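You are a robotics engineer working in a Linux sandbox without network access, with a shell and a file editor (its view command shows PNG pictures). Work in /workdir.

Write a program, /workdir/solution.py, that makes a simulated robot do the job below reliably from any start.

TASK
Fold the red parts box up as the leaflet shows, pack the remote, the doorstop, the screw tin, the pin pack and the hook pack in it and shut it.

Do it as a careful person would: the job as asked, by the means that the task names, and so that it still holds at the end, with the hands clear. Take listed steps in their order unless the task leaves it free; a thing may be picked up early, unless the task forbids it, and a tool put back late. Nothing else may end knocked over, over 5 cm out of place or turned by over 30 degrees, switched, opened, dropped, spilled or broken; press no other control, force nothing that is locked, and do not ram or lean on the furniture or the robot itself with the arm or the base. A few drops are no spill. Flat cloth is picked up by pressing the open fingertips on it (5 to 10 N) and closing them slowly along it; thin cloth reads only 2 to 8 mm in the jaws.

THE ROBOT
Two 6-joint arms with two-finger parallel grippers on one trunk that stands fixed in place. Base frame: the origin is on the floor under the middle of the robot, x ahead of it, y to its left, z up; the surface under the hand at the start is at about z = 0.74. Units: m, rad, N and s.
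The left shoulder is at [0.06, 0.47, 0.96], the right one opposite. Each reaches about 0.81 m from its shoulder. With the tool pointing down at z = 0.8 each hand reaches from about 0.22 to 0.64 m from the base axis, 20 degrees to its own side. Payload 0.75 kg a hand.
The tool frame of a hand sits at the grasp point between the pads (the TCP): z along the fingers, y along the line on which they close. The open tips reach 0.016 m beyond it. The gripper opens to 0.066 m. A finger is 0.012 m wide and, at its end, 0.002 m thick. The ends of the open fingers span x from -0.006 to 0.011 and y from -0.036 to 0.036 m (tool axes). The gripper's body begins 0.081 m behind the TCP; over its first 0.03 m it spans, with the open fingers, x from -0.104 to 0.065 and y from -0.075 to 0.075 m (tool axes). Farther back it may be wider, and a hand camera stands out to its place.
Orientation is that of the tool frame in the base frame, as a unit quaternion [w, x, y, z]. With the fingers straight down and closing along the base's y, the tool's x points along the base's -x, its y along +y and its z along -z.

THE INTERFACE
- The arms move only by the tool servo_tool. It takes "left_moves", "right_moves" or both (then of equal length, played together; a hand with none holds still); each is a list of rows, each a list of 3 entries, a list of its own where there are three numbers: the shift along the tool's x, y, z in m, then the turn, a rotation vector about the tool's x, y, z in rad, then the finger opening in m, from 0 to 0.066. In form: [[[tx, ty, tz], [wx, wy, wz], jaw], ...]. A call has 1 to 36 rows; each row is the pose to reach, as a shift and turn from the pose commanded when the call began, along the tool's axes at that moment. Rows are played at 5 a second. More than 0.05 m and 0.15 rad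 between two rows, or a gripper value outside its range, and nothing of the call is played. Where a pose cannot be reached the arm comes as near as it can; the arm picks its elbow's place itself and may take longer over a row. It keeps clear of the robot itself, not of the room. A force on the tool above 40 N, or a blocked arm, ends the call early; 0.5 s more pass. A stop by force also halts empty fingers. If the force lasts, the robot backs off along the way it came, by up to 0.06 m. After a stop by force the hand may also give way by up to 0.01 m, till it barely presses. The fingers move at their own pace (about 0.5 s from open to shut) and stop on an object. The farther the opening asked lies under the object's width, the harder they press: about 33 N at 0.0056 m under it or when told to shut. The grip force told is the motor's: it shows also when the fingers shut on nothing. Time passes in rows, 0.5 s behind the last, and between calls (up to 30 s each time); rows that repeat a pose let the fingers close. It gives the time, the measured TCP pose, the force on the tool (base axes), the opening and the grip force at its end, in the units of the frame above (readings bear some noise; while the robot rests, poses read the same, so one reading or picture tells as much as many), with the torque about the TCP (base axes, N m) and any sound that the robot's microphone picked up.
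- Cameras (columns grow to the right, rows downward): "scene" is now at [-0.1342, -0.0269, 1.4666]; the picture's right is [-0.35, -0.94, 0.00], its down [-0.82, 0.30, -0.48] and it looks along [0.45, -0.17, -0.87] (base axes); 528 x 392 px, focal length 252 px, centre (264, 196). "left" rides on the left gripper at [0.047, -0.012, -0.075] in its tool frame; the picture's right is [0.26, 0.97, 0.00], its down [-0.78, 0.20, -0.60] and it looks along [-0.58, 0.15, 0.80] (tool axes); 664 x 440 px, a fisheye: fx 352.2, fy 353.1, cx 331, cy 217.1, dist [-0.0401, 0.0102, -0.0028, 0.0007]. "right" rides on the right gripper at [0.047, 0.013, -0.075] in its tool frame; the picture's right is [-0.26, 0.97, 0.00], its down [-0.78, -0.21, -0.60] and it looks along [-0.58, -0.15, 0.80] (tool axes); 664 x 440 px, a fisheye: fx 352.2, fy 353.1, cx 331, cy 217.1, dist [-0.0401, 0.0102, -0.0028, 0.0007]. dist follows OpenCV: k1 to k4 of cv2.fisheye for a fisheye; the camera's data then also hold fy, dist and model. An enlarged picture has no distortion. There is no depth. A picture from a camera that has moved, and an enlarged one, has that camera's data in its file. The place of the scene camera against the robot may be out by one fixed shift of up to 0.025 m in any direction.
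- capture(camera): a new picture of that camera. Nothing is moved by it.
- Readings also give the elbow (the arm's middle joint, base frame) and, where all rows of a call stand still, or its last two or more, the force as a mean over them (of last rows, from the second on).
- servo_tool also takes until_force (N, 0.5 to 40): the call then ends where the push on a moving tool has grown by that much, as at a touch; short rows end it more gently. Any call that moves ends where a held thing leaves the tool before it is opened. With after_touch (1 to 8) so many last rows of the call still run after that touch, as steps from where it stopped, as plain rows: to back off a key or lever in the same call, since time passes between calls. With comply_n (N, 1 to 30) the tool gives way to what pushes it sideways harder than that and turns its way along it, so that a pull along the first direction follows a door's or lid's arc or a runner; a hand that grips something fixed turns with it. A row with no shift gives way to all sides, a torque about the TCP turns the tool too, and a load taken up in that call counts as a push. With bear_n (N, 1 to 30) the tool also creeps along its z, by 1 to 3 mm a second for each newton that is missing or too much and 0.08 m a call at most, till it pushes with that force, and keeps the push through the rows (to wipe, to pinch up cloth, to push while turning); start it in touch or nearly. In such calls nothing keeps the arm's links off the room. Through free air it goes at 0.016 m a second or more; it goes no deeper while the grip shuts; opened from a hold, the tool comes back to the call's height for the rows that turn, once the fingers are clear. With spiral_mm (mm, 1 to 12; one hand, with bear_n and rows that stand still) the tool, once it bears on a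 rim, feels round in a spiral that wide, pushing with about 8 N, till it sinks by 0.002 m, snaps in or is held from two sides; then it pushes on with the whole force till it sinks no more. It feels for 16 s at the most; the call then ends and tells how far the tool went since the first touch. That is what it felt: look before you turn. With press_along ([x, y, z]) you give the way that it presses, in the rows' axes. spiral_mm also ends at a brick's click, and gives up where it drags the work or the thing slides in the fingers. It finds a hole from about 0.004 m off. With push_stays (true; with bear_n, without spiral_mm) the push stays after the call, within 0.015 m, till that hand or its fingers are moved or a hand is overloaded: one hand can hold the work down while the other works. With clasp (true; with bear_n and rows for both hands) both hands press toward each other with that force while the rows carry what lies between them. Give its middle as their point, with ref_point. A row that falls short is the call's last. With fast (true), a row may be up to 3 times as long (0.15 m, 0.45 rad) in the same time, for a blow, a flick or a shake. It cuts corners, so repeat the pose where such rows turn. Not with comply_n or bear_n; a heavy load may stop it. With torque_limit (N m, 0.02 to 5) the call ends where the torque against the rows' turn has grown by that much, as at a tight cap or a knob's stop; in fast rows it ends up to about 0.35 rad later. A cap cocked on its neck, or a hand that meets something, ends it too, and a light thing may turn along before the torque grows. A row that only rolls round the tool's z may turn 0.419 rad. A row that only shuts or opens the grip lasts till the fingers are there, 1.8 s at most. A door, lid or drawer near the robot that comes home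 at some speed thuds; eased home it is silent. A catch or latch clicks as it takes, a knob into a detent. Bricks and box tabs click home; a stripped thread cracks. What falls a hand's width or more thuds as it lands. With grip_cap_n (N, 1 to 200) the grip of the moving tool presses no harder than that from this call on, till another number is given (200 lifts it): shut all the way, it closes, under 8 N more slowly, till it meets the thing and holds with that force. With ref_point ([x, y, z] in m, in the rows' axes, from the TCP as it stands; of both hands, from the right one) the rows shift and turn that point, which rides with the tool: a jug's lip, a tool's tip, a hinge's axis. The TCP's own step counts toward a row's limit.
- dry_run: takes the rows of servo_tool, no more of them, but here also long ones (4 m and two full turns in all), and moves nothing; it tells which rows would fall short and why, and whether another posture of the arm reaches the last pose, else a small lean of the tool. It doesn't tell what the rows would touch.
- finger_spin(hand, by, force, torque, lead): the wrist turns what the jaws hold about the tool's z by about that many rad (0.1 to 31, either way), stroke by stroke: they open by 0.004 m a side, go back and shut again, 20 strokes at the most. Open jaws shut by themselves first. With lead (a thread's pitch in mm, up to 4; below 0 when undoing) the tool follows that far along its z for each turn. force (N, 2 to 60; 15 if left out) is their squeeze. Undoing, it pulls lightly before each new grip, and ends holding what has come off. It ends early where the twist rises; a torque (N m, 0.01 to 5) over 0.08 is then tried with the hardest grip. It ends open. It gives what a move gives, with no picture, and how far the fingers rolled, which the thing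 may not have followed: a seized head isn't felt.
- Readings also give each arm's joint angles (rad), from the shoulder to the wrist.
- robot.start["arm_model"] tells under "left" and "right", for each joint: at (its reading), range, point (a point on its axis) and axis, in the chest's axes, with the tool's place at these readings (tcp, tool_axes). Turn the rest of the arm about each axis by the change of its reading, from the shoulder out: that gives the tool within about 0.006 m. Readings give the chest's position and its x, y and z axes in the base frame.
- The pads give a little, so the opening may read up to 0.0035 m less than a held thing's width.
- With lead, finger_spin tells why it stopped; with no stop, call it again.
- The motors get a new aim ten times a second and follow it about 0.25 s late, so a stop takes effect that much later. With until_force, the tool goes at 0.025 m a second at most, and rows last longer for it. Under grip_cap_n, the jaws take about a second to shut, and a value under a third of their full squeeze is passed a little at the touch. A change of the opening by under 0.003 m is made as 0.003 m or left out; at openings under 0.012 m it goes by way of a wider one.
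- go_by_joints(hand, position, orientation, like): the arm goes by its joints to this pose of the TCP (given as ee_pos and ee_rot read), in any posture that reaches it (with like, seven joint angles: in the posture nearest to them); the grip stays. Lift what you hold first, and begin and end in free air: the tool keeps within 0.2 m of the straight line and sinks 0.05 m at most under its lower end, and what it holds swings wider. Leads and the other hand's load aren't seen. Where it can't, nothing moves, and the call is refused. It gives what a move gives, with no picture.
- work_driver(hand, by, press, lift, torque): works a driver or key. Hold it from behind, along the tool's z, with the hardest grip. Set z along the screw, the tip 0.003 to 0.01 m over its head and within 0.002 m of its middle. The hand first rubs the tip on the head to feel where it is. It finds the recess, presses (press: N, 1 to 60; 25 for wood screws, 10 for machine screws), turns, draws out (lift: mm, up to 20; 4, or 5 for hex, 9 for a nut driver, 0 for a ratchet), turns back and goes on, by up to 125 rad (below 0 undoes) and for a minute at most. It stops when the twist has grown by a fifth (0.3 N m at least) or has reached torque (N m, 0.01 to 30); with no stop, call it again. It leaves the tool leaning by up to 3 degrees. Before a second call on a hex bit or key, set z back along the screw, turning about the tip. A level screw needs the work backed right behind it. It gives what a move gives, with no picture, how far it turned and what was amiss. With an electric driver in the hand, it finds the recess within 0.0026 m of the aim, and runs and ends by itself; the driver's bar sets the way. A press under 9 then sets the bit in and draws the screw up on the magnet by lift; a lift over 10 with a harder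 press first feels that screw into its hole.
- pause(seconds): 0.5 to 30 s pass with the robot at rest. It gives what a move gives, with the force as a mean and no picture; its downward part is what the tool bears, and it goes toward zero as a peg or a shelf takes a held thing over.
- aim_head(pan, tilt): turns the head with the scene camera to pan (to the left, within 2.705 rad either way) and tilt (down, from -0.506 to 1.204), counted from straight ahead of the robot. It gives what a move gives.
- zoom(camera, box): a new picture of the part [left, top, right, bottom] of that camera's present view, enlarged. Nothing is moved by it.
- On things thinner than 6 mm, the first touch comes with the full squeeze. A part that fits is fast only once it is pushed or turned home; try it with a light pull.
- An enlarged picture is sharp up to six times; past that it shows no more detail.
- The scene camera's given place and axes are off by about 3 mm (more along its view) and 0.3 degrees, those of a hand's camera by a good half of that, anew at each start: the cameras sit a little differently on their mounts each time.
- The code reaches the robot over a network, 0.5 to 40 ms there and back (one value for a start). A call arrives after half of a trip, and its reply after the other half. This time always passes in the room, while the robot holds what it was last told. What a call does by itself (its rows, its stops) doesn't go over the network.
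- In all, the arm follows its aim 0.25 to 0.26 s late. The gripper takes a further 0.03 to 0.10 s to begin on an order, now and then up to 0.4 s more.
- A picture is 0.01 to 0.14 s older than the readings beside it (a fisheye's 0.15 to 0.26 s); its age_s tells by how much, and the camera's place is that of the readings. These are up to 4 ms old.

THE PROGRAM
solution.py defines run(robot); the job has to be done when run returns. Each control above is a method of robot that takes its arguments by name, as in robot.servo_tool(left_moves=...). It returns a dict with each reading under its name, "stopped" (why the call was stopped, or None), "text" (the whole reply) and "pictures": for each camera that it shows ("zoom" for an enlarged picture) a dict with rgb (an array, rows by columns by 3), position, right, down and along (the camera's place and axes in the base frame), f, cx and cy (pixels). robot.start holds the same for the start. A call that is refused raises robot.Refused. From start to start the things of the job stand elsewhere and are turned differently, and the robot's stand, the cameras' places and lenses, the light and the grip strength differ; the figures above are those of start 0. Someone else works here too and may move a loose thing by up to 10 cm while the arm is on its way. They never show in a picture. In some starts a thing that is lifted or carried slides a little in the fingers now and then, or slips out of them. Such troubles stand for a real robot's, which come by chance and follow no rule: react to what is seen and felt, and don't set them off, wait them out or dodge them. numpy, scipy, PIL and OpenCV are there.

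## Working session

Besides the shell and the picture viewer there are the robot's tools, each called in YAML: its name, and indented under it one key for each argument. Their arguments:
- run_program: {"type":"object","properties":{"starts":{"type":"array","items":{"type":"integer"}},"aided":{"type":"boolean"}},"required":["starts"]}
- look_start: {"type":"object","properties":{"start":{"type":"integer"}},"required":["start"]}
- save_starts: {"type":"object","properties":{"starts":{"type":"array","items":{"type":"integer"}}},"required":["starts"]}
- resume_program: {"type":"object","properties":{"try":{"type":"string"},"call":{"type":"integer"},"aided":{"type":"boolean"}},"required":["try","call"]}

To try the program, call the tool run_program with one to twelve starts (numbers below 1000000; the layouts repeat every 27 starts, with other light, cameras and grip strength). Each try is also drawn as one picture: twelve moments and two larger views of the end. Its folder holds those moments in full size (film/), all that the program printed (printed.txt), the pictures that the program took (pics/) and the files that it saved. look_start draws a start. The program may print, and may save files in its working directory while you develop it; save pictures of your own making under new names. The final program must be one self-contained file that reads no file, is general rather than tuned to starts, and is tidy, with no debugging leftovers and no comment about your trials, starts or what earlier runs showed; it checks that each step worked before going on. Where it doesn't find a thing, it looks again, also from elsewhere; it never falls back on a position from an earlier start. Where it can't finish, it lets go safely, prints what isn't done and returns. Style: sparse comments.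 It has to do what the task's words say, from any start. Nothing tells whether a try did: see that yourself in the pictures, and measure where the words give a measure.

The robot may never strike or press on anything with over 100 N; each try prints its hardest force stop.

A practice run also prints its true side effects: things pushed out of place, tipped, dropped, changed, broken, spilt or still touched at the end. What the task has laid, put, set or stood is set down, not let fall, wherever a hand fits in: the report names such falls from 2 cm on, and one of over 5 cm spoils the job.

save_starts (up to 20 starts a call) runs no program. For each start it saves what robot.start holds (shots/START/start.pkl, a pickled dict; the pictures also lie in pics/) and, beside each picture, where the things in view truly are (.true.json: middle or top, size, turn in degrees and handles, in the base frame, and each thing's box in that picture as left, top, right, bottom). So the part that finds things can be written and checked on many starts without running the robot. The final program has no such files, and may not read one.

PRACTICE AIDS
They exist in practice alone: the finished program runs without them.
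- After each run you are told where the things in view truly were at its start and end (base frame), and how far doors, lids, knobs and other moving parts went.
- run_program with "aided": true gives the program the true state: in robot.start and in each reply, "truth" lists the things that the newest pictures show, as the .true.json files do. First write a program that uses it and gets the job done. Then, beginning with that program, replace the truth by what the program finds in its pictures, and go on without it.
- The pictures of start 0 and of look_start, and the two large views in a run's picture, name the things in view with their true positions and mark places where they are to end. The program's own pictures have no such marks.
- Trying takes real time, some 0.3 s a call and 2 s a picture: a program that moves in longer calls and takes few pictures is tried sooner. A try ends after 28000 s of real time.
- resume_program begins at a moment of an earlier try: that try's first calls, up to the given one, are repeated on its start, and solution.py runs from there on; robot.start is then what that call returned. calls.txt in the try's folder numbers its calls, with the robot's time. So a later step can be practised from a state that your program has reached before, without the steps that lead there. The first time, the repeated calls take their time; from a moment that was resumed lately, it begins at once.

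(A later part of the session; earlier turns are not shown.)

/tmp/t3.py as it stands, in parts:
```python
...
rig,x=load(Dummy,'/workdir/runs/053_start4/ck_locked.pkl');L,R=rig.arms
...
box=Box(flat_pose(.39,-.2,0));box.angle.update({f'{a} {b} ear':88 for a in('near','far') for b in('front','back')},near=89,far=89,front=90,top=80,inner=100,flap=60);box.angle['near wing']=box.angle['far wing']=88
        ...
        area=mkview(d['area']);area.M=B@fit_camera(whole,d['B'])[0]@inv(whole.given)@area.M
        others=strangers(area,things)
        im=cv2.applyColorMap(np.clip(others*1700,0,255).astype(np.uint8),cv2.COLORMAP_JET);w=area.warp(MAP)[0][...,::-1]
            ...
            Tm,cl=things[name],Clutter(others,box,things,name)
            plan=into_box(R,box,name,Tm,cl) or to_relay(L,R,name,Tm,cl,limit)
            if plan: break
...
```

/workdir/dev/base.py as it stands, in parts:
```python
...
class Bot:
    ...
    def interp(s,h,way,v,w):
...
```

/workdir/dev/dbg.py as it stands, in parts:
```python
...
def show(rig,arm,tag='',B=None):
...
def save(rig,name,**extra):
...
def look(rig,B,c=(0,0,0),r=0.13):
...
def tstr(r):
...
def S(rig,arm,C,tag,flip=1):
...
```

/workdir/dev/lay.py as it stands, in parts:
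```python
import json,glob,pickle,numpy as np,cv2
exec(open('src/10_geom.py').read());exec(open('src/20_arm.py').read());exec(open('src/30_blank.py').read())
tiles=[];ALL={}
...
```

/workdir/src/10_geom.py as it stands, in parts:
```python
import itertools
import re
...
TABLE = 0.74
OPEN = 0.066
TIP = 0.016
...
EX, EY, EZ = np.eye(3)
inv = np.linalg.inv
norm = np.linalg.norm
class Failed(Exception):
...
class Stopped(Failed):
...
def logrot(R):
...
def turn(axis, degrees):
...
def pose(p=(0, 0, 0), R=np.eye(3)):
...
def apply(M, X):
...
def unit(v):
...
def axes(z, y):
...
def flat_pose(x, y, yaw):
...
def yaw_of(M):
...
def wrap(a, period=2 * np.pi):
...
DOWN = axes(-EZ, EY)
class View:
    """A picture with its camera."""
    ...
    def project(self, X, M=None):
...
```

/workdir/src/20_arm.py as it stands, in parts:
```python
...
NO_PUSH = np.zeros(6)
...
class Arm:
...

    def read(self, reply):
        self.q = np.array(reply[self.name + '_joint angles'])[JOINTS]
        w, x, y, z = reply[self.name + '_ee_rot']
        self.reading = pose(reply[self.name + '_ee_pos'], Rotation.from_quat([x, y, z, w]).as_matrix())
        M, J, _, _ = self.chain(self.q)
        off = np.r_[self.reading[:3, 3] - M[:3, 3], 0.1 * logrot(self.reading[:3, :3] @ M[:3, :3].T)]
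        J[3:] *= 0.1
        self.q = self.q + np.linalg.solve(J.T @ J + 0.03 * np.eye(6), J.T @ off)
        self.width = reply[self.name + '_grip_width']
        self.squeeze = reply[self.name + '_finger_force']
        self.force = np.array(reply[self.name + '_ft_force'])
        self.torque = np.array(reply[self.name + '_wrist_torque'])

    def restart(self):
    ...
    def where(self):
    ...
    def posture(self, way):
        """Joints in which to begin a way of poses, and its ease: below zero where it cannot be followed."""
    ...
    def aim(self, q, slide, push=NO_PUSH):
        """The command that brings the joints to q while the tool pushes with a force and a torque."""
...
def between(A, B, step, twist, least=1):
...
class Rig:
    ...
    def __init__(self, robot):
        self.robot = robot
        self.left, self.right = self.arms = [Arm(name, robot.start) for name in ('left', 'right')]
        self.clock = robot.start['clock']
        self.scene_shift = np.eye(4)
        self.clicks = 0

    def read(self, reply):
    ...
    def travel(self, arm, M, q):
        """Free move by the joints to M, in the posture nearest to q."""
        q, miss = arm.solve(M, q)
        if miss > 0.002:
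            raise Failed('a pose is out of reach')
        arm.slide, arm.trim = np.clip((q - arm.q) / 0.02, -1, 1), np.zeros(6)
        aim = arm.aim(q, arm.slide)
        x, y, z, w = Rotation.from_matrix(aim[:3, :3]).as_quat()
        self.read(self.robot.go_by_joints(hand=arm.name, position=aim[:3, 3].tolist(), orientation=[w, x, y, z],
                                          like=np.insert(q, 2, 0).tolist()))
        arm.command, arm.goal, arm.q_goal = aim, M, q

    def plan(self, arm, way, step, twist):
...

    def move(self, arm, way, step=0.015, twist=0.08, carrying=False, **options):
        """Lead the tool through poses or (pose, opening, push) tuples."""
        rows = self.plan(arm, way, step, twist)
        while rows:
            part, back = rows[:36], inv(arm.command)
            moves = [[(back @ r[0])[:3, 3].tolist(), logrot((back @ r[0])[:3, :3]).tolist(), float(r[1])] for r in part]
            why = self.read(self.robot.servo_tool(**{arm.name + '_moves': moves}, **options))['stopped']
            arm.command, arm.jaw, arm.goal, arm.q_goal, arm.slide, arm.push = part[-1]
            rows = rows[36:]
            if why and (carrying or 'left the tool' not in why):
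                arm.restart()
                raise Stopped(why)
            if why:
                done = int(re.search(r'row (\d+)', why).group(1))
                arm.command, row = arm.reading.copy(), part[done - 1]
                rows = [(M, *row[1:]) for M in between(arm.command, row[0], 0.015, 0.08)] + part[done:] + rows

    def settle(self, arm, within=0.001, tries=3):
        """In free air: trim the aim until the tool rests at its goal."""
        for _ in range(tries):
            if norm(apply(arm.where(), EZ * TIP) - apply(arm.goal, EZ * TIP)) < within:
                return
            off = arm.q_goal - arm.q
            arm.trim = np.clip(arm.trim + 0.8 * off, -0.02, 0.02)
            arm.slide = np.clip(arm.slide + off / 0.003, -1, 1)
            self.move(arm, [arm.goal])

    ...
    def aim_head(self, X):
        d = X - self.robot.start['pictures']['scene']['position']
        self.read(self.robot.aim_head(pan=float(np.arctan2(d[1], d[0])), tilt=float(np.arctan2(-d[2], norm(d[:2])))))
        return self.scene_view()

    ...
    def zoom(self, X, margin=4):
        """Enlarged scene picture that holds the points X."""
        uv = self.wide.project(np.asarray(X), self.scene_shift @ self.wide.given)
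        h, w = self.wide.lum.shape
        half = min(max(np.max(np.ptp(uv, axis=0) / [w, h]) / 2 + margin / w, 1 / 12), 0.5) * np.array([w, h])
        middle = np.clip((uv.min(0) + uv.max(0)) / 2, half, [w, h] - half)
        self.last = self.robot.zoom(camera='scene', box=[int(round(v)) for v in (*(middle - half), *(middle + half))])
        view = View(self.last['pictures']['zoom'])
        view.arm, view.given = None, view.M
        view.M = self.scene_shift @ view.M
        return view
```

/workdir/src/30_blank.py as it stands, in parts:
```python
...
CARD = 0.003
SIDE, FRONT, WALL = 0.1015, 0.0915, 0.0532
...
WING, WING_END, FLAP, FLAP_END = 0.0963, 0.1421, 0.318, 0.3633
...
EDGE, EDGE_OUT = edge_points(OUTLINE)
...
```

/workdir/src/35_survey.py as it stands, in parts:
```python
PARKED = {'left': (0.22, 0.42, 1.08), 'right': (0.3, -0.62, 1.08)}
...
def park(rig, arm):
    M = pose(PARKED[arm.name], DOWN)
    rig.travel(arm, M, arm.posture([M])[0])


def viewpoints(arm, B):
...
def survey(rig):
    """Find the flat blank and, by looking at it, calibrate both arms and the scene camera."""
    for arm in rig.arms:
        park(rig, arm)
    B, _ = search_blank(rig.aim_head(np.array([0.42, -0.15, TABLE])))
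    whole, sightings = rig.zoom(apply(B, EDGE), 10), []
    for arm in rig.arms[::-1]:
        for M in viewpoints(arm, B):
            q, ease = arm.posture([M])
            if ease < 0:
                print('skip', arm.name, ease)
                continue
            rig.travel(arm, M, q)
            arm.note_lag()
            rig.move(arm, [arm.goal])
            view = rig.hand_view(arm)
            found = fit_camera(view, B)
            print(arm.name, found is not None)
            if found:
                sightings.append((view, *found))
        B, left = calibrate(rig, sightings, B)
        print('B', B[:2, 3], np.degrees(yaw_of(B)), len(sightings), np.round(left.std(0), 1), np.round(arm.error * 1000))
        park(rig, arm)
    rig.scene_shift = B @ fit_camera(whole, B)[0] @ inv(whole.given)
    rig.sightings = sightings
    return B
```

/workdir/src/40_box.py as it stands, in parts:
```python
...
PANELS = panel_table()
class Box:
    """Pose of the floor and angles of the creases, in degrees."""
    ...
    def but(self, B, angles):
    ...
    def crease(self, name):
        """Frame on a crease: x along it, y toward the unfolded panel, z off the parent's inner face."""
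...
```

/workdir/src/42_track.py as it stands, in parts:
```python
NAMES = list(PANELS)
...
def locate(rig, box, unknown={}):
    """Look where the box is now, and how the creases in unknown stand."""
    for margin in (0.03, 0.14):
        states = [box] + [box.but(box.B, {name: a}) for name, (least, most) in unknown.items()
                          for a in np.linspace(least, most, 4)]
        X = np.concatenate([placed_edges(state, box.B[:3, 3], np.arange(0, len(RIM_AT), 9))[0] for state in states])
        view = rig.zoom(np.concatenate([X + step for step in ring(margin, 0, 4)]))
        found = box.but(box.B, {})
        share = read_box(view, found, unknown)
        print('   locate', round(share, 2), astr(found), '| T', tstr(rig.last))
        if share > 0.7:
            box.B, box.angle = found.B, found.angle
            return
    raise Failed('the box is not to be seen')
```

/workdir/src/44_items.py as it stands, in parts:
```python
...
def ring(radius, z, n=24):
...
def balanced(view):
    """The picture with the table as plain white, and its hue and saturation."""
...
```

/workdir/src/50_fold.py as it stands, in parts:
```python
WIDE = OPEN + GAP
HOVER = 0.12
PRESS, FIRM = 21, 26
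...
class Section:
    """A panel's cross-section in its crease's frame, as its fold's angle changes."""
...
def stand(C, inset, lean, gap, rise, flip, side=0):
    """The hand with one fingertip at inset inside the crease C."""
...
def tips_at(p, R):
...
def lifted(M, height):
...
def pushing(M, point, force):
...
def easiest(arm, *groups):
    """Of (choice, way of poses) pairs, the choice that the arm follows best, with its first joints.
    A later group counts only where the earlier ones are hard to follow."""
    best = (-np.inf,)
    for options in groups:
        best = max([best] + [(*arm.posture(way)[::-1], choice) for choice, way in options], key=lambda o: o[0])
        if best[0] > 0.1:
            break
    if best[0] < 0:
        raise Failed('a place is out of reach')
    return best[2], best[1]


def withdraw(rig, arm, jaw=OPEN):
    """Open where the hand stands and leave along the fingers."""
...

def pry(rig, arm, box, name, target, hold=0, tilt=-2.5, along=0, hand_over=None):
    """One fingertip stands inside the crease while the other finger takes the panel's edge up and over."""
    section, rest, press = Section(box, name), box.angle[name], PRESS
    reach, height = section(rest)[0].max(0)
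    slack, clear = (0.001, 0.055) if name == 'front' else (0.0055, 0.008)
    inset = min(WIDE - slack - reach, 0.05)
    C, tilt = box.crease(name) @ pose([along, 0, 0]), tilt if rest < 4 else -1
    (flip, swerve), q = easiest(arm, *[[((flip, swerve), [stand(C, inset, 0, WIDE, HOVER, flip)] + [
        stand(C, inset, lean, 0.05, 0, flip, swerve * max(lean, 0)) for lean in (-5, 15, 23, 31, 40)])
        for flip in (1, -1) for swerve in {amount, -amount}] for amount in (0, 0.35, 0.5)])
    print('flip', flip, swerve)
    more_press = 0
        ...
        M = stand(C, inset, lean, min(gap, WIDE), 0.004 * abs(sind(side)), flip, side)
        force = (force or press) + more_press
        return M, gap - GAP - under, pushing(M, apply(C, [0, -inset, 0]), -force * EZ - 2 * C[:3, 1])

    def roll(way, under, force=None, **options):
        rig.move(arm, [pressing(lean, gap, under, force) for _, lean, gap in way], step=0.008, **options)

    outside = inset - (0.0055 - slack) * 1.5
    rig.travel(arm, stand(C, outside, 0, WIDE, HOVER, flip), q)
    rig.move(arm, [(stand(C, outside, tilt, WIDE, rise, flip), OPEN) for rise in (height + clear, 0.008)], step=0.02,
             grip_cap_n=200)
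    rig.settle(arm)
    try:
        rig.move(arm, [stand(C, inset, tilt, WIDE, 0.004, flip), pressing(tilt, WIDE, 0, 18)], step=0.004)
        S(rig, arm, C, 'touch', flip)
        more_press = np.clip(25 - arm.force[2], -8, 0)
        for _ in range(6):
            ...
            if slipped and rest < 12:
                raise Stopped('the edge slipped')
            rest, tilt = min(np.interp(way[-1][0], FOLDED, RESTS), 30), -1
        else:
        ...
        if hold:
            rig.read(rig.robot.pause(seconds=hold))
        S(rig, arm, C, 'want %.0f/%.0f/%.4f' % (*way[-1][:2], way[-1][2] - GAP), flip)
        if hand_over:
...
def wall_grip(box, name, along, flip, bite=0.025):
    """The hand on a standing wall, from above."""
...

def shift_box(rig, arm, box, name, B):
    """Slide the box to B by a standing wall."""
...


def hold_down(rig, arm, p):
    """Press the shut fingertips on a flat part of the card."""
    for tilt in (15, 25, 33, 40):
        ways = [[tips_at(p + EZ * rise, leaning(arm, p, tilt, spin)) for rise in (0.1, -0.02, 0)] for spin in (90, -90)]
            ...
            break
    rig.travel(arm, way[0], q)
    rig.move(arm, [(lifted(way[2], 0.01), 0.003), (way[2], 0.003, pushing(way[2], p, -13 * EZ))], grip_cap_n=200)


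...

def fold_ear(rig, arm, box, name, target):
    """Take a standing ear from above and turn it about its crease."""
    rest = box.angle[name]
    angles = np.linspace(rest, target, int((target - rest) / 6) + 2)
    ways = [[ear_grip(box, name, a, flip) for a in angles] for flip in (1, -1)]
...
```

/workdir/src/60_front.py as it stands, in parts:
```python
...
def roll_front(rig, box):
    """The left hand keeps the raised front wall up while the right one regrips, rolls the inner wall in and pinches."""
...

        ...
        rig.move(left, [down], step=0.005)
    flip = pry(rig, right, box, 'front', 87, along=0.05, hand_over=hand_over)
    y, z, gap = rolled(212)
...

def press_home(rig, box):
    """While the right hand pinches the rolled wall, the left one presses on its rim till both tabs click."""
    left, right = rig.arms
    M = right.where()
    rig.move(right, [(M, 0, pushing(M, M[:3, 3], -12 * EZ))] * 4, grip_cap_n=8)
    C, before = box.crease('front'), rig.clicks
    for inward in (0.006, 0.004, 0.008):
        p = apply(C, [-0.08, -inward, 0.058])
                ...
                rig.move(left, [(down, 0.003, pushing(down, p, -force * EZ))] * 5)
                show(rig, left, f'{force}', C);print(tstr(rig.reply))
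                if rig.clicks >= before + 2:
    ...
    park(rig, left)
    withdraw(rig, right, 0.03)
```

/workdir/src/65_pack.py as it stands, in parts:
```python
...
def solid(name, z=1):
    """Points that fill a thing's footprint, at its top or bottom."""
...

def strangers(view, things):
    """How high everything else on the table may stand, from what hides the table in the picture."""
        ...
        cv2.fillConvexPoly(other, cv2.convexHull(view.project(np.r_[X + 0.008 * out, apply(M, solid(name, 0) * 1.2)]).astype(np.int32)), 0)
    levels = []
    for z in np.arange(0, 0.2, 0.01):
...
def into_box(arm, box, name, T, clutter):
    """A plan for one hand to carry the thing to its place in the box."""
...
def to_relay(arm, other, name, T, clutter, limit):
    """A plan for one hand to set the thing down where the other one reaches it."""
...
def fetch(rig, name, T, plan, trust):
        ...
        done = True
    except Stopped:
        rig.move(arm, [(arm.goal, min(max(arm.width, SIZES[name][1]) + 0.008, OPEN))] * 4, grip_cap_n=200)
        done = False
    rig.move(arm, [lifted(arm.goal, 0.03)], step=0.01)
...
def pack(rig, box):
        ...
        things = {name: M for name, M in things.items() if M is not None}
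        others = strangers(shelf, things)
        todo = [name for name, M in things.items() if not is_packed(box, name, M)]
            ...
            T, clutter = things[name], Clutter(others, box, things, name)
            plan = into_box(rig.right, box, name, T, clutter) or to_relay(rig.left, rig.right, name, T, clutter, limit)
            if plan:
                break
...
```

View /tmp/m.png

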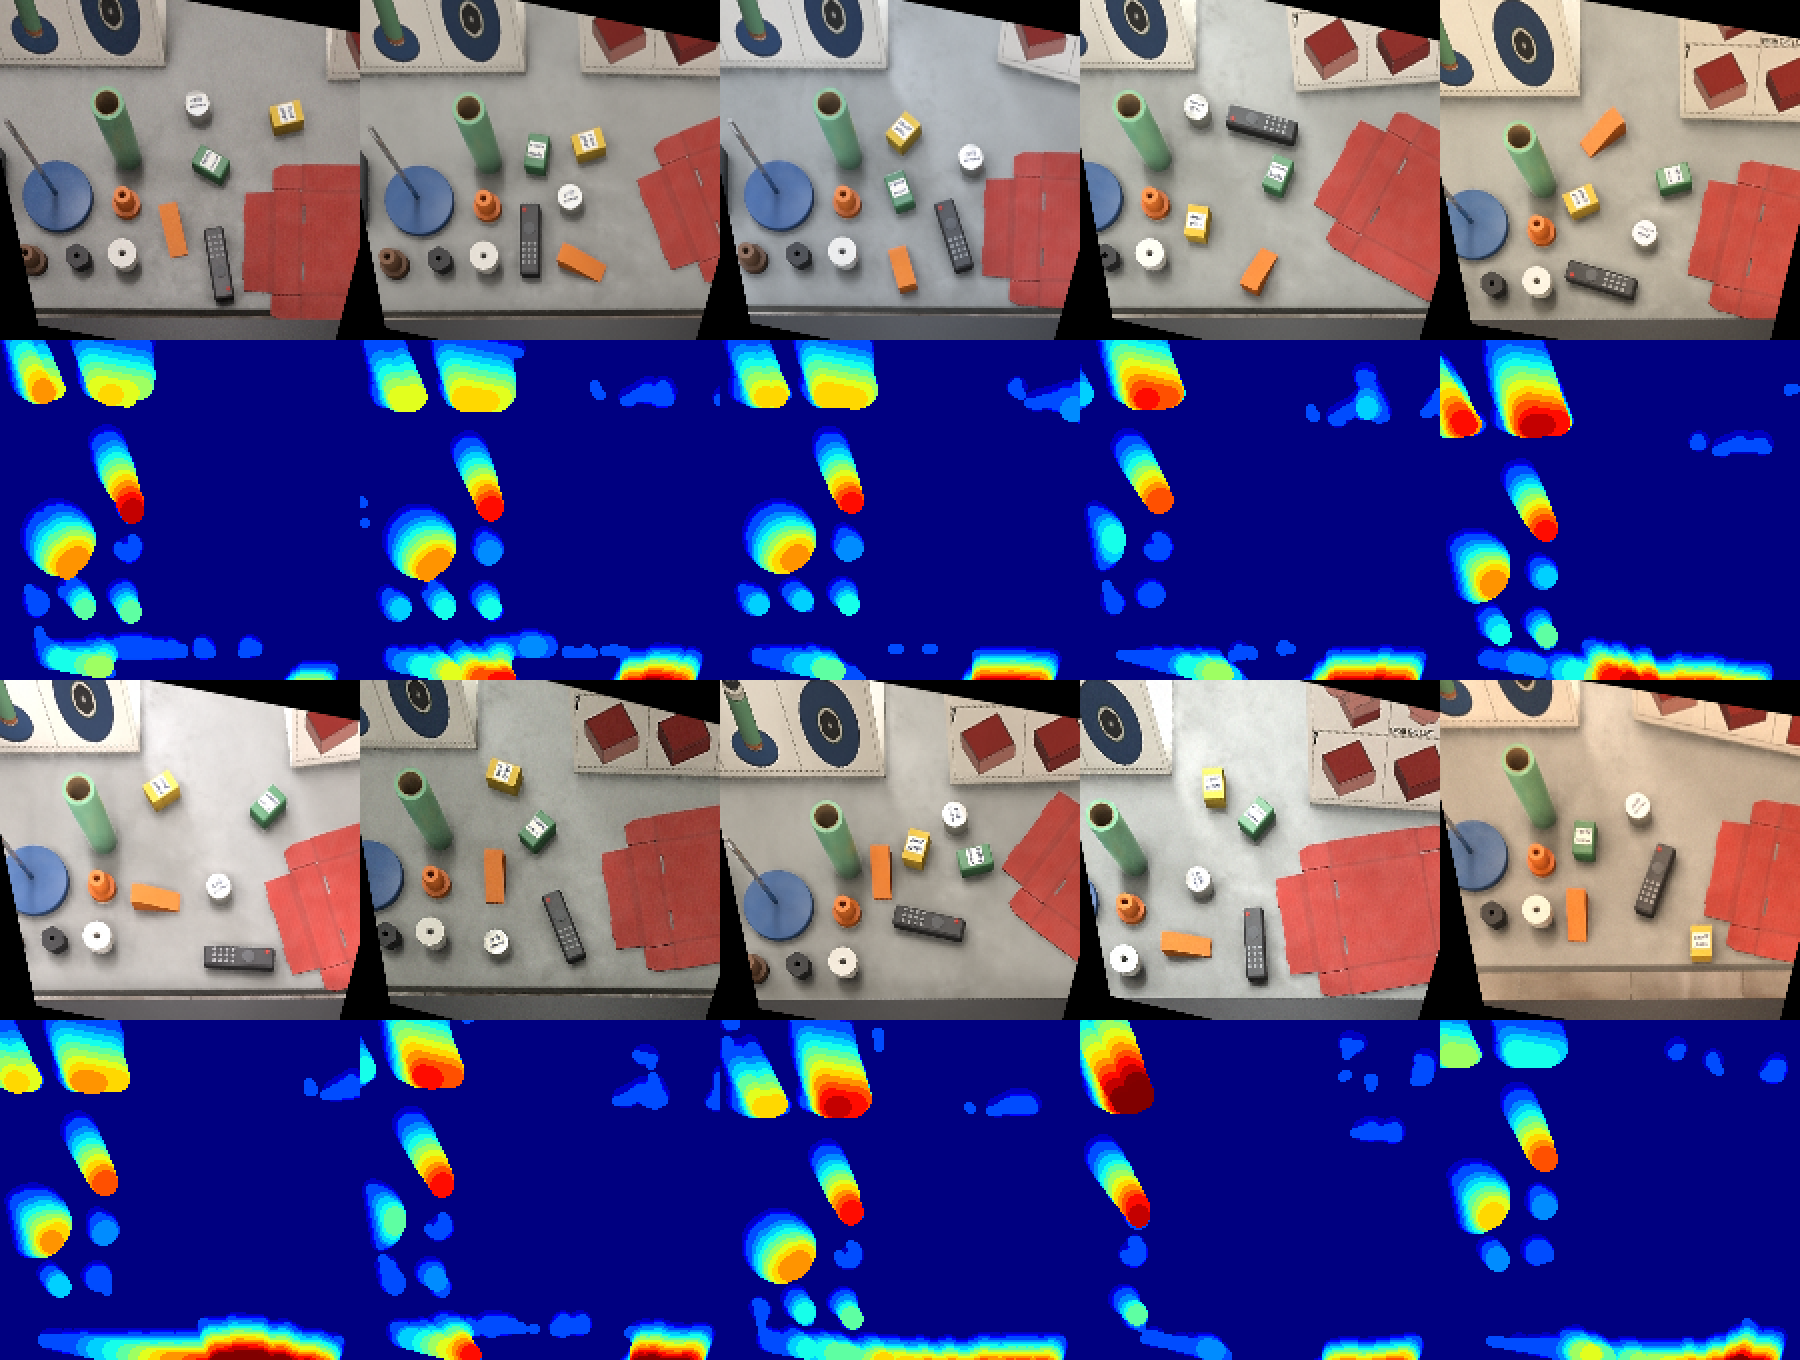

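```bash
cd /workdir && cp -r src src_v1 && python3 - <<'E'
import re
def sub(path,a,b,n=1):
    s=open(path).read();assert a in s,(path,a);open(path,'w').write(s.replace(a,b) if n==0 else s.replace(a,b,n))
# ---- rig
s=open('src/20_arm.py').read()
a=s.index("    def move(self");b=s.index("    def settle")
s=s[:a]+'''    def play(self, plans, **options):
        moves = {}
        for arm, rows in plans.items():
            steps = [inv(arm.command) @ row[0] for row in rows]
            moves[arm.name + '_moves'] = [[S[:3, 3].tolist(), logrot(S[:3, :3]).tolist(), float(row[1])] for S, row in zip(steps, rows)]
        why = self.ask('servo_tool', **moves, **options)['stopped']
        for arm, rows in plans.items():
            arm.command, arm.jaw, arm.goal, arm.q_goal, arm.slide, arm.push = rows[-1]
        return why

    def move(self, arm, way, step=0.015, twist=0.08, carrying=False, **options):
        """Lead the tool through poses or (pose, opening, push) tuples."""
        rows = self.plan(arm, way, step, twist)
        while rows:
            part, rows = rows[:36], rows[36:]
            why = self.play({arm: part}, **options)
            if why and (carrying or 'left the tool' not in why):
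                arm.restart()
                raise Stopped(why)
            if why:
                done = int(re.search(r'row (\\d+)', why).group(1))
                arm.command, row = arm.reading.copy(), part[done - 1]
                rows = [(M, *row[1:]) for M in between(arm.command, row[0], 0.015, 0.08)] + part[done:] + rows

    def move_both(self, left_way, right_way):
        """Lead both tools through ways of equal length, one row a step."""
        why = self.play({arm: self.plan(arm, way, 1, 1) for arm, way in zip(self.arms, (left_way, right_way))})
        if why:
            for arm in self.arms:
                arm.restart()
            raise Stopped(why)

    def pause(self, seconds):
        self.ask('pause', seconds=seconds)

'''+s[b:]
s=s.replace('''    def read(self, reply):
        self.reply = reply
        self.clock = reply['clock']
        self.clicks += str(reply.get('heard')).count('click')
''','''    def ask(self, call, **arguments):
        try:
            reply = getattr(self.robot, call)(**arguments)
        except self.robot.Refused as why:
            raise Stopped(str(why))
        self.reply, self.clock = reply, reply['clock']  # dbg
        self.clicks += str(reply.get('heard')).count('click')
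''')
s=s.replace("        self.clock = robot.start['clock']\n","")
s=s.replace('''        self.read(self.robot.go_by_joints(hand=arm.name, position=aim[:3, 3].tolist(), orientation=[w, x, y, z],
                                          like=np.insert(q, 2, 0).tolist()))
        arm.command, arm.goal, arm.q_goal = aim, M, q
''','''        why = self.ask('go_by_joints', hand=arm.name, position=aim[:3, 3].tolist(), orientation=[w, x, y, z],
                       like=np.insert(q, 2, 0).tolist())['stopped']
        arm.command, arm.goal, arm.q_goal, arm.push = aim, M, q, NO_PUSH
        if why:
            arm.restart()
            raise Stopped(why)
''')
s=s.replace("self.read(self.robot.aim_head(pan=float(np.arctan2(d[1], d[0])), tilt=float(np.arctan2(-d[2], norm(d[:2])))))","self.ask('aim_head', pan=float(np.arctan2(d[1], d[0])), tilt=float(np.arctan2(-d[2], norm(d[:2]))))")
s=s.replace("raise Failed('a pose is out of reach')","raise Stopped('a pose is out of reach')")
s=s.replace('''        self.last = self.robot.zoom(camera='scene', box=[int(round(v)) for v in (*(middle - half), *(middle + half))])
        view = View(self.last['pictures']['zoom'])
''','''        reply = self.robot.zoom(camera='scene', box=[int(round(v)) for v in (*(middle - half), *(middle + half))])
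        self.last = reply  # dbg
        view = View(reply['pictures']['zoom'])
''')
open('src/20_arm.py','w').write(s)
# ---- survey
sub('src/35_survey.py','''    M = pose(PARKED[arm.name], DOWN)
    rig.travel(arm, M, arm.posture([M])[0])
''','''    M = pose(PARKED[arm.name], DOWN)
    if norm(arm.goal - M) > 0.01:
        rig.travel(arm, M, arm.posture([M])[0])
''')
sub('src/35_survey.py',"                print('skip', arm.name, ease)\n","                print('skip', arm.name, ease)  # dbg\n")
sub('src/35_survey.py',"            print(arm.name, found is not None)\n","")
sub('src/35_survey.py',"np.round(arm.error * 1000))\n","np.round(arm.error * 1000))  # dbg\n")
sub('src/35_survey.py',"    rig.sightings = sightings\n    return B","    return Box(B)")
sub('src/35_survey.py',"[0.42, -0.15, TABLE]","[0.42, -0.12, TABLE]")
# ---- fold
s=open('src/50_fold.py').read()
s=re.sub(r"(?m)^(\s+(?:S\(rig|print\().*)$",r"\1  # dbg",s)
s=s.replace("raise Failed('a place is out of reach')","raise Stopped('a place is out of reach')")
s=s.replace("rig.read(rig.robot.pause(seconds=hold))","rig.pause(hold)")
s=s.replace('''def pry(rig, arm, box, name, target, hold=0, tilt=-2.5, along=0, hand_over=None):
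    """One fingertip stands inside the crease while the other finger takes the panel's edge up and over."""
    section, rest, press = Section(box, name), box.angle[name], PRESS
''','''def arrive(rig, arm, box, M, q):
    """Travel to M and make sure that the box is still where it was."""
    rig.travel(arm, M, q)
    before, angle = box.B, box.angle
    locate(rig, box)
    if abs(apply(box.B, EDGE[::40]) - apply(before, EDGE[::40])).max() > 0.005:
        raise Stopped('the box has moved')
    box.B, box.angle = before, angle


def pry(rig, box, name, target, hold=0, tilt=-2.5, along=0, hand_over=None):
    """One fingertip stands inside the crease while the other finger takes the panel's edge up and over."""
    arm, section, rest, press = rig.right, Section(box, name), box.angle[name], PRESS
''')
s=s.replace("rig.travel(arm, stand(C, outside, 0, WIDE, HOVER, flip), q)","arrive(rig, arm, box, stand(C, outside, 0, WIDE, HOVER, flip), q)")
s=s.replace('''    except Stopped:
        withdraw(rig, arm)
    S(rig''','''    except Stopped as why:
        print('   pry stopped:', why)  # dbg
        withdraw(rig, arm)
        if hand_over:
            raise
    S(rig''')
a=s.index("def shift_box");b=s.index("def hold_down")
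s=s[:a]+'''def slide_way(box, M, B):
    """The hand at M takes the box to B, turning it as far from the other things as the way allows."""
    half = between(box.B, B, 1, 9, 2)[0]
    half[1, 3] = min(box.B[1, 3], B[1, 3])
    return [M, half @ inv(box.B) @ M, B @ inv(box.B) @ M]


def shift_box(rig, box, B):
    """Slide the box to B by a standing wall, or else by pressing on its floor."""
    arm, walls = rig.right, [name for name in ('near', 'far') if box.angle[name] > 45] + ['front'] * ('front' in box.fixed)
    grips = [wall_grip(box, name, 0, flip) for name in walls for flip in (1, -1)]
    if not walls:
        B = pose(B[:3, 3], box.B[:3, :3])
        grips = [tips_at(apply(box.B, [0, -0.06, CARD]), turn(EZ, spin) @ DOWN) for spin in (0, 90, 180, 270)]
    way, q = easiest(arm, [(way, [way[0] @ pose([0, 0, -0.09])] + way) for way in (slide_way(box, M, B) for M in grips)])
    arrive(rig, arm, box, lifted(way[0] @ pose([0, 0, -0.05]), 0.05), q)
    rig.move(arm, [(way[0] @ pose([0, 0, -0.04]), 0.04), way[0]], grip_cap_n=200)
    if walls:
        rig.move(arm, [(way[0], 0)] * 5, grip_cap_n=18)
        rig.move(arm, [lifted(M, 0.002) for M in way] + way[-1:], step=0.008, twist=0.04)
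        rig.settle(arm, 0.004, 1)
    else:
        pull = 3 * unit(B[:3, 3] - box.B[:3, 3])
        rig.move(arm, [(M, 0.04, pushing(M, M[:3, 3], pull * (k > 0) - 8 * EZ)) for k, M in enumerate(way)], step=0.008)
    withdraw(rig, arm, 0.03 if walls else 0.04)
    box.B = B


'''+s[b:]
s=s.replace("def hold_down(rig, arm, p):\n    \"\"\"Press the shut fingertips on a flat part of the card.\"\"\"\n","def hold_down(rig, box, x):\n    \"\"\"Press the left fingertips on the flat inner wall.\"\"\"\n    arm, p = rig.left, apply(box.B, [x, 0.185, CARD])\n")
s=s.replace("    rig.travel(arm, way[0], q)\n    rig.move(arm, [(lifted(way[2], 0.01)","    arrive(rig, arm, box, way[0], q)\n    rig.move(arm, [(lifted(way[2], 0.01)")
s=s.replace("def fold_ear(rig, arm, box, name, target):","def fold_ear(rig, box, name, target):").replace("    rest = box.angle[name]\n    angles = np.linspace(rest, target, int((target - rest) / 6)","    arm, rest = rig.right, box.angle[name]\n    angles = np.linspace(rest, target, int((target - rest) / 6)")
open('src/50_fold.py','w').write(s)
# ---- front
s=open('src/60_front.py').read()
s=s.replace("pry(rig, right, box,","pry(rig, box,").replace("show(rig, left, f'{force}', C);print(tstr(rig.reply))","show(rig, left, f'{force}', C);print(tstr(rig.reply))  # dbg")
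s=s.replace('''def press_home(rig, box):
    """While the right hand pinches the rolled wall, the left one presses on its rim till both tabs click."""
    left, right = rig.arms
    M = right.where()
''','''def press_home(rig, box, B):
    """The right hand takes the box to B by the pinched wall; the left one presses on its rim till both tabs click."""
    left, right = rig.arms
    way = slide_way(box, right.where(), B)
    rig.move(right, [lifted(M, 0.002) for M in way] + way[-1:], step=0.008, twist=0.04)
    M = right.where()
    box.B, box.angle = B, {**box.angle, **ROLLED}
''').replace('''    C, before = box.crease('front'), rig.clicks
''','''    box.fixed |= set(ROLLED)
    locate(rig, box)
    box.fixed -= set(ROLLED)
    C, before = box.crease('front'), rig.clicks
''').replace('''    withdraw(rig, right, 0.03)
''','''    withdraw(rig, right, 0.03)
    return rig.clicks - before
''')
s="\n\nROLLED = {'front': 90, 'top': 80, 'inner': 100, 'near front ear': 90, 'far front ear': 90}\n"+s
open('src/60_front.py','w').write(s)
# ---- pack
s=open('src/65_pack.py').read()
a=s.index("def strangers");b=s.index("    levels = []")
s=s[:a]+'''def strangers(view, box, things):
    """How high everything else on the table may stand, from what hides the table in the picture."""
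    rgb, _, saturation = balanced(view)
    light, frames = rgb.max(2), box.frames()
    other = ((saturation > 0.13) | (light < 0.55) | (abs(light / cv2.GaussianBlur(light, (0, 0), 2.5) - 1) > 0.05)).astype(np.uint8)
    ours = [apply(M, np.r_[solid(name), solid(name, 0)]) for name, M in things.items()]
    ours += [apply(frames[name], np.insert(PANELS[name][3], 2, 0, axis=1)) for name in NAMES]
    for X in ours:
        uv = view.project(np.concatenate([X + step for step in ring(0.012, 0, 8)]))
        cv2.fillConvexPoly(other, cv2.convexHull(uv.astype(np.int32)), 0)
    other = cv2.morphologyEx(other, cv2.MORPH_CLOSE, cv2.getStructuringElement(cv2.MORPH_ELLIPSE, (17, 17)))
'''+s[b:]
s=s.replace("strangers(shelf, things)","strangers(shelf, box, things)")
s=s.replace('''            plan = into_box(rig.right, box, name, T, clutter) or to_relay(rig.left, rig.right, name, T, clutter, limit)
''','''            plan = (into_box(rig.right, box, name, T, clutter) or to_relay(rig.left, rig.right, name, T, clutter, limit)
                    or to_relay(rig.right, rig.right, name, T, clutter, limit))
''')
s=re.sub(r"(?m)^(\s+(?:show\(rig|print\().*)$",r"\1  # dbg",s)
open('src/65_pack.py','w').write(s)
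for f in('src/42_track.py','src/44_items.py'):
    s=open(f).read();s=re.sub(r"(?m)^(\s+(?:show\(rig|print\().*)$",r"\1  # dbg",s);open(f,'w').write(s)
s=open('/tmp/t3.py').read().replace("others=strangers(area,things)","others=strangers(area,Box(B),things)").replace("or to_relay(L,R,name,Tm,cl,limit)","or to_relay(L,R,name,Tm,cl,limit) or to_relay(R,R,name,Tm,cl,limit)")
open('/tmp/t3.py','w').write(s)
E
cat > src/70_lid.py <<'E'


def hold_box(rig, box):
    """The left hand takes the near wall and keeps the box down."""
    arm, M = rig.left, wall_grip(box, 'near', 0.035, 1, 0.022)
    p, across = apply(M, [0.003, 0, TIP]), box.B[:3, 0]
    for tilt in (15, 22, 29, 36, 43):
        grips = [tips_at(p, turn(across, -tilt) @ M[:3, :3] @ turn(EZ, spin)) for spin in (0, 180)]
        grip = min(grips, key=lambda G: G[:3, 0] @ box.B[:3, 1])
        q, ease = arm.posture([lifted(grip, 0.07), lifted(grip, -0.03)])
        if ease > 0.03:
            break
    arrive(rig, arm, box, lifted(grip, 0.07), q)
    rig.move(arm, [(lifted(grip, 0.035), 0.025), grip], grip_cap_n=200)
    rig.move(arm, [(grip, 0)] * 4 + [(grip, 0, pushing(grip, p, -15 * EZ))] * 2)


def on_panel(box, name, point, **angles):
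    return apply(box.but(box.B, angles).frames()[name], point)


def raise_lid(rig, box):
    """Carry the lid up by its far wing, which may turn between the pads."""
    arm, across, angles = rig.right, box.B[:3, 0], np.linspace(box.angle['back'], 90, 16)
    ways = [[tips_at(on_panel(box, 'far wing', [WING + 0.024, -0.24, CARD / 2], back=a),
                     turn(across, -0.55 * a) @ axes(-EZ, flip * across)) for a in angles] for flip in (1, -1)]
    way, q = easiest(arm, [(way, [lifted(way[0], 0.08)] + way[::3]) for way in ways])
    rig.travel(arm, lifted(way[0], 0.08), q)
    rig.move(arm, [(lifted(way[0], 0.03), 0.03), way[0]], grip_cap_n=200)
    rig.move(arm, [(way[0], 0)] * 5, grip_cap_n=15)
    rig.move(arm, way)
    rig.pause(5)
    rig.move(arm, [M for M, a in zip(way, angles) if a > 35][::-1])
    withdraw(rig, arm, 0.03)


def behind_lid(box, back, lid, depth=-0.003):
    """The open right fingertips on the lid's outside."""
    p = on_panel(box, 'lid', [0.01, -FLAP + np.interp(back + lid, [90, 150], [0.025, 0.05]), depth], back=back, lid=lid)
    return tips_at(p, turn(box.B[:3, 0], np.interp(back + lid, [90, 170], [50, 30])) @ axes(-EZ, box.B[:3, 0]))


def push_lid(rig, box, target, leave_at):
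    """Push the lid from behind till its crease stands at target, wait, and go back with it."""
    arm, back, lid = rig.right, box.angle['back'], box.angle['lid']
    stages = [(a, lid) for a in np.linspace(back, 90, int((90 - back) / 9) + 1)]
    stages += [(90, a) for a in np.linspace(lid, target, int((target - lid) / 7) + 2)[1:]]
    way, start = [behind_lid(box, *stage) for stage in stages], behind_lid(box, back, lid, -0.03)
    away = pose(box.B[:3, :3] @ [0, -0.04, 0]) @ start
    rig.travel(arm, lifted(away, 0.07), arm.posture([away] + way)[0])
    rig.move(arm, [(away, 0.05), start], grip_cap_n=200)
    rig.move(arm, way)
    show(rig, arm, 'pushed', box.B);look(rig, box.B, (0, 0, .06), .16)  # dbg
    rig.pause(4)
    rig.move(arm, [M for M, stage in zip(way, stages) if sum(stage) > leave_at][::-1])
    rig.move(arm, [lifted(arm.goal @ pose([0, 0, -0.04]), 0.03)])


def lower_lid(rig, box):
    """Crease the back wall and the lid, and fold them over till the flap meets the rim."""
    if box.angle['lid'] < 8:
        hold_box(rig, box)
        if box.angle['back'] < 20:
            raise_lid(rig, box)
            locate(rig, box, {'back': (0, 70)})
        if box.angle['back'] < 20:
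            raise Stopped('the lid stays down')
        push_lid(rig, box, 28, 55)
        withdraw(rig, rig.left, 0.025)
        park(rig, rig.left)
    else:
        push_lid(rig, box, 84, 130)


def tuck_flap(rig, box):
    """The right hand backs the box while the left one bends the flap in and leads it down behind the front wall."""
    left, right = rig.arms
    along, ahead, lid, flap = box.B[:3, 0], box.B[:3, 1], box.angle['lid'], box.angle['flap']
    backing = apply(box.B, [0, -FRONT - CARD / 2, 0.04])
    R = turn(along, 35) @ axes(-EZ, along)
    behind = pose(backing - R @ [0.009 if R[2, 0] > 0 else -0.001, 0, TIP], R)
    slant = turn(along, -55) @ axes(-EZ, ahead)

    def on_flap(lid, flap, force=0., off=0.):
        p = on_panel(box, 'flap', [0, -FLAP - 0.026, -0.002 - off], back=90, lid=lid, flap=flap)
        M = tips_at(p, slant)
        return M, 0.003, pushing(M, p, force * unit(backing + 0.012 * EZ - p))

    def bear(stages):
        rig.move_both([on_flap(*stage) for stage in stages],
                      [(behind, 0.05, pushing(behind, backing, stage[2] * ahead)) for stage in stages])

    def too_wide(stage):
        return (left.where() - on_flap(*stage)[0] - right.where() + behind)[:3, 3] @ ahead

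    rig.travel(right, pose(0.08 * EZ - 0.05 * ahead) @ behind, right.posture([behind])[0])
    first = on_flap(min(lid, 62), flap, 0, 0.03)[0]
    arrive(rig, left, box, lifted(first @ pose([0, 0, -0.04]), 0.03), left.posture([first, on_flap(80, 110)[0]])[0])
    rig.move(right, [(pose(-0.025 * ahead) @ behind, 0.05), behind], step=0.008, grip_cap_n=200)
    rig.settle(right)
    locate(rig, box, {'lid': (lid - 12, lid + 12)})
    box.angle['flap'], lid = flap, box.angle['lid']
    rig.move(left, [on_flap(lid, flap, 0, 0.02), on_flap(lid, flap, 0, 0.006)], grip_cap_n=200)
    rig.settle(left)
    rig.move(left, [on_flap(a, flap, 0) for a in np.linspace(lid, max(lid, 68), 6)], step=0.006)
    show(rig, left, 'on flap', box.B);look(rig, box.B, (0, 0, .06), .15)  # dbg
    lid, more, stage = max(lid, 68), 0, (max(lid, 68), flap, 0)
    for angle in [*np.linspace(flap, 110, 4)[1:], 110, 110]:
        next_stage = (lid, angle, np.clip(0.23 * (angle - flap) + more, 0, 22))
        bear([*np.linspace(stage, next_stage, 5)[1:], next_stage])
        stage, more = next_stage, more + 550 * too_wide(next_stage)
        print('   tuck', np.round(stage, 1), round(too_wide(stage) * 1000, 1));show(rig, left, '', box.B);show(rig, right, '', box.B);look(rig, box.B, (0, 0, .06), .15)  # dbg
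    down = (79, *stage[1:])
    bear([*np.linspace(stage, down, 8)[1:], down, down])
    show(rig, left, 'down', box.B);look(rig, box.B, (0, 0, .06), .15)  # dbg
    bear(np.linspace((*down, 0), (79, 90, 0, 0.015), 6)[1:])
    look(rig, box.B, (0, 0, .06), .15)  # dbg
    top = apply(box.B, [0, 0.05, 0.056])
    M = tips_at(top, turn(along, -35) @ axes(-EZ, ahead))
    rig.move(left, [lifted(on_flap(79, 90, 0, 0.02)[0], 0.06), lifted(M, 0.05)])
    rig.move(left, [lifted(M, 0.004), (M, 0.003, pushing(M, top, -8 * EZ))] + [(M, 0.003, pushing(M, top, -14 * EZ))] * 8, step=0.006)
    show(rig, left, 'home', box.B);look(rig, box.B, (0, 0, .06), .15)  # dbg
    rig.move(left, [M, lifted(M, 0.02), lifted(M, 0.12)], step=0.012)
    rig.move(right, [pose(-0.03 * ahead) @ behind, pose(0.08 * EZ - 0.06 * ahead) @ behind])
E
cat > src/80_job.py <<'E'


# Where the box is kept: while it lies flat, while its front is pressed home, and after that.
FLAT_HOME, PRESS_HOME, HOME = flat_pose(0.385, -0.255, 0), flat_pose(0.39, -0.16, 0), flat_pose(0.39, -0.18, 0)
NEAR_WING_HOME = flat_pose(0.40, -0.18, 0.1)


def clear_hands(rig):
    """Let go of everything and put both hands out of the way."""
    for step in (lambda arm: arm.where()[2, 3] < TABLE + 0.11 and withdraw(rig, arm, min(arm.width + 0.012, OPEN)),
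                 lambda arm: park(rig, arm), lambda arm: park(rig, arm)):
        for arm in rig.arms:
            with contextlib.suppress(Stopped):
                step(arm)


def repeat(rig, box, what, done, action, unknown={}, tries=8):
    """Try an action till a look at the box shows that it has worked."""
    for attempt in range(tries):
        if done():
            return
        print('STEP', what, attempt, 't=%.0f' % rig.clock)  # dbg
        try:
            action(attempt)
            locate(rig, box, unknown)
        except Stopped as why:
            print('   stopped:', why)  # dbg
            clear_hands(rig)
            locate(rig, box, unknown)
    if not done():
        raise Failed(what)


def keep_at(rig, box, B, within=0.02):
    def there():
        turned = abs(wrap(yaw_of(box.B) - yaw_of(B))) if max(box.angle['near'], box.angle['far']) > 45 else 0
        return norm(box.B[:3, 3] - B[:3, 3]) < within and turned < 4 * within
    repeat(rig, box, 'the box is not in place', there, lambda _: shift_box(rig, box, B), tries=4)


def raise_panel(rig, box, name, B, enough, first, final, within=0.02):
    targets = itertools.count(final, 5)

    def action(attempt):
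        if max(box.angle['near'], box.angle['far']) > 45 or not can_pry(rig, box, name):
            keep_at(rig, box, B, within)
        half_way = box.angle[name] > 45 or first == final
        pry(rig, box, name, next(targets) if half_way and first != final else first, 4 * half_way, (-2.5, -2, -3)[attempt % 3])
    repeat(rig, box, f'the {name} is not up', lambda: box.angle[name] >= enough, action, {name: (0, 112)}, 12)


def can_pry(rig, box, name):
    C = box.crease(name)
    return C[0, 3] > 0.275 and any(rig.right.posture([stand(C, 0.01, lean, 0.05, 0, flip) for lean in (-5, 20, 40)])[1] > 0.05
                                   for flip in (1, -1))


def raise_sides(rig, box):
    for name in ('near', 'far') if can_pry(rig, box, 'near') or not can_pry(rig, box, 'far') else ('far', 'near'):
        raise_panel(rig, box, name, FLAT_HOME, 77, 115, 138)


def fold_ears(rig, box):
    keep_at(rig, box, FLAT_HOME, 0.015)
    held = None
    for name, target, x in (('near back ear', 160, -0.07), ('far back ear', 160, -0.07), ('far front ear', 150, -0.07),
                            ('near front ear', 150, 0.07)):
        def action(attempt):
            nonlocal held
            if held != x or rig.left.goal[2, 3] > TABLE + 0.05:
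                clear_hands(rig)
                keep_at(rig, box, FLAT_HOME)
                hold_down(rig, box, x)
                held = x
            fold_ear(rig, box, name, min(target + 6 * attempt, 168))
        repeat(rig, box, f'the {name} is not in', lambda: box.angle[name] > 78, action, {name: (-6, 116)}, 5)
    clear_hands(rig)


def lock_front(rig, box):
    raise_panel(rig, box, 'inner', FLAT_HOME, 84, 125, 170)
    raise_panel(rig, box, 'front', FLAT_HOME, 33, 80, 80)
    save(rig, 'front', box=box.__dict__)  # dbg
    roll_front(rig, box)
    clicks = press_home(rig, box, PRESS_HOME)
    locate(rig, box, {'front': (20, 94)})
    if clicks < 2 or box.angle['front'] < 80:
        raise Failed('the front wall is not locked')
    box.angle.update(ROLLED)
    box.fixed |= set(ROLLED)


def fold_lid_edges(rig, box):
    raise_panel(rig, box, 'flap', HOME, 52, 118, 118)
    raise_panel(rig, box, 'far wing', HOME, 83, 115, 150)
    raise_panel(rig, box, 'near wing', NEAR_WING_HOME, 83, 115, 150, 0.012)
    box.fixed |= {'flap', 'far wing', 'near wing'}


def pack_box(rig, box):
    keep_at(rig, box, HOME, 0.015)
    missing = pack(rig, box)
    if missing:
        raise Failed('not found: ' + ', '.join(missing))


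def shut_box(rig, box):
    keep_at(rig, box, HOME, 0.015)
    swing = {'back': (0, 92), 'lid': (0, 94)}
    repeat(rig, box, 'the lid is not over', lambda: box.angle['lid'] > 40, lambda _: lower_lid(rig, box), swing, 6)
    save(rig, 'over', box=box.__dict__)  # dbg

    def action(_):
        tuck_flap(rig, box)
        clear_hands(rig)
        rig.pause(5)
    repeat(rig, box, 'the lid is not shut', lambda: box.angle['lid'] > 85, action, {'lid': (30, 94)}, 5)


STEPS = [raise_sides, fold_ears, lock_front, fold_lid_edges, pack_box, shut_box]
E
sed -i 's/^import itertools$/import contextlib\nimport itertools/' src/10_geom.py
python3 - <<'E'
s=open('/workdir/src/42_track.py').read()
s=s.replace("raise Failed('the box is not to be seen')","raise Stopped('the box is not to be seen')")
open('/workdir/src/42_track.py','w').write(s)
E
python3 /tmp/t3.py 0 2 6 7 10 12 13 15 18 19 | grep -v relay
```

```text
0 6s remo:r t0 s0 h75 | door:l t0 s0 h15 | door:r t0 s0 h75 | scre:l t26 s0 h35 | scre:r t0 s0 h75 | hook:l t8 s8 h15 | hook:r t0 s0 h75 | pin :r t33 s-8 h25 | pin :r t0 s0 h75
2 13s remo:l t0 s0 h35 | remo:r t0 s0 h75 | door:r t10 s0 h75 | scre:l t0 s0 h15 | scre:r t0 s0 h75 | pin :l t26 s0 h15 | pin :r t0 s0 h75 | hook:l t13 s8 h15 | hook:r t0 s0 h75
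6 9s remo:r t10 s0 h75 | door:l t0 s0 h15 | door:r t0 s0 h75 | scre:l t26 s0 h15 | scre:r t0 s0 h75 | pin :l t10 s0 h35 | pin :r t0 s0 h75 | hook:l t0 s0 h15 | hook:r t0 s0 h75
7 12s remo:l t20 s8 h35 | remo:r t0 s0 h75 | door:l t0 s0 h15 | door:r t0 s0 h75 | scre:l t10 s0 h35 | scre:r t0 s0 h75 | pin :l t0 s0 h15 | pin :r t0 s0 h75 | hook:l t0 s0 h15 | hook:r t0 s0 h75
10 7s remo:l t0 s0 h35 | remo:r t0 s0 h75 | door:l t10 s0 h35 | door:r t0 s0 h75 | scre:r t18 s0 h75 | pin :l t10 s0 h15 | pin :r t0 s0 h75 | hook:l t10 s0 h15 | hook:r t0 s0 h75
12 4s remo:r t0 s0 h75 | door:l t0 s0 h15 | door:r t0 s0 h75 | scre:r t18 s0 h75 | pin :l t18 s0 h15 | pin :r t0 s0 h75 | FAIL ['hook pack']
13 15s remo:r t18 s0 h75 | door:l t0 s0 h15 | door:r t0 s0 h75 | scre:l t0 s0 h15 | scre:r t0 s0 h75 | pin :l t15 s15 h35 | pin :r t0 s0 h75 | hook:l t0 s0 h15 | hook:r t0 s0 h75
15 5s remo:r t10 s0 h75 | door:l t39 s8 h35 | door:r t0 s0 h75 | scre:l t26 s0 h35 | scre:r t0 s0 h75 | pin :l t0 s0 h15 | pin :r t0 s0 h75 | hook:l t18 s0 h15 | hook:r t0 s0 h75
18 18s remo:l t0 s0 h15 | remo:r t0 s0 h75 | door:l t0 s0 h15 | door:r t0 s0 h75 | scre:l t0 s0 h15 | scre:r t0 s0 h75 | pin :l t10 s0 h35 | pin :r t0 s0 h75 | hook:l t10 s0 h15 | hook:r t0 s0 h75
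19 27s door:l t10 s0 h35 | door:r t0 s0 h75 | scre:l t18 s0 h35 | scre:r t0 s0 h75 | pin :r t0 s0 h75 | remo:l t0 s0 h15 | remo:r t0 s0 h75 | hook:l t18 s0 h15 | hook:r t0 s0 h75
```

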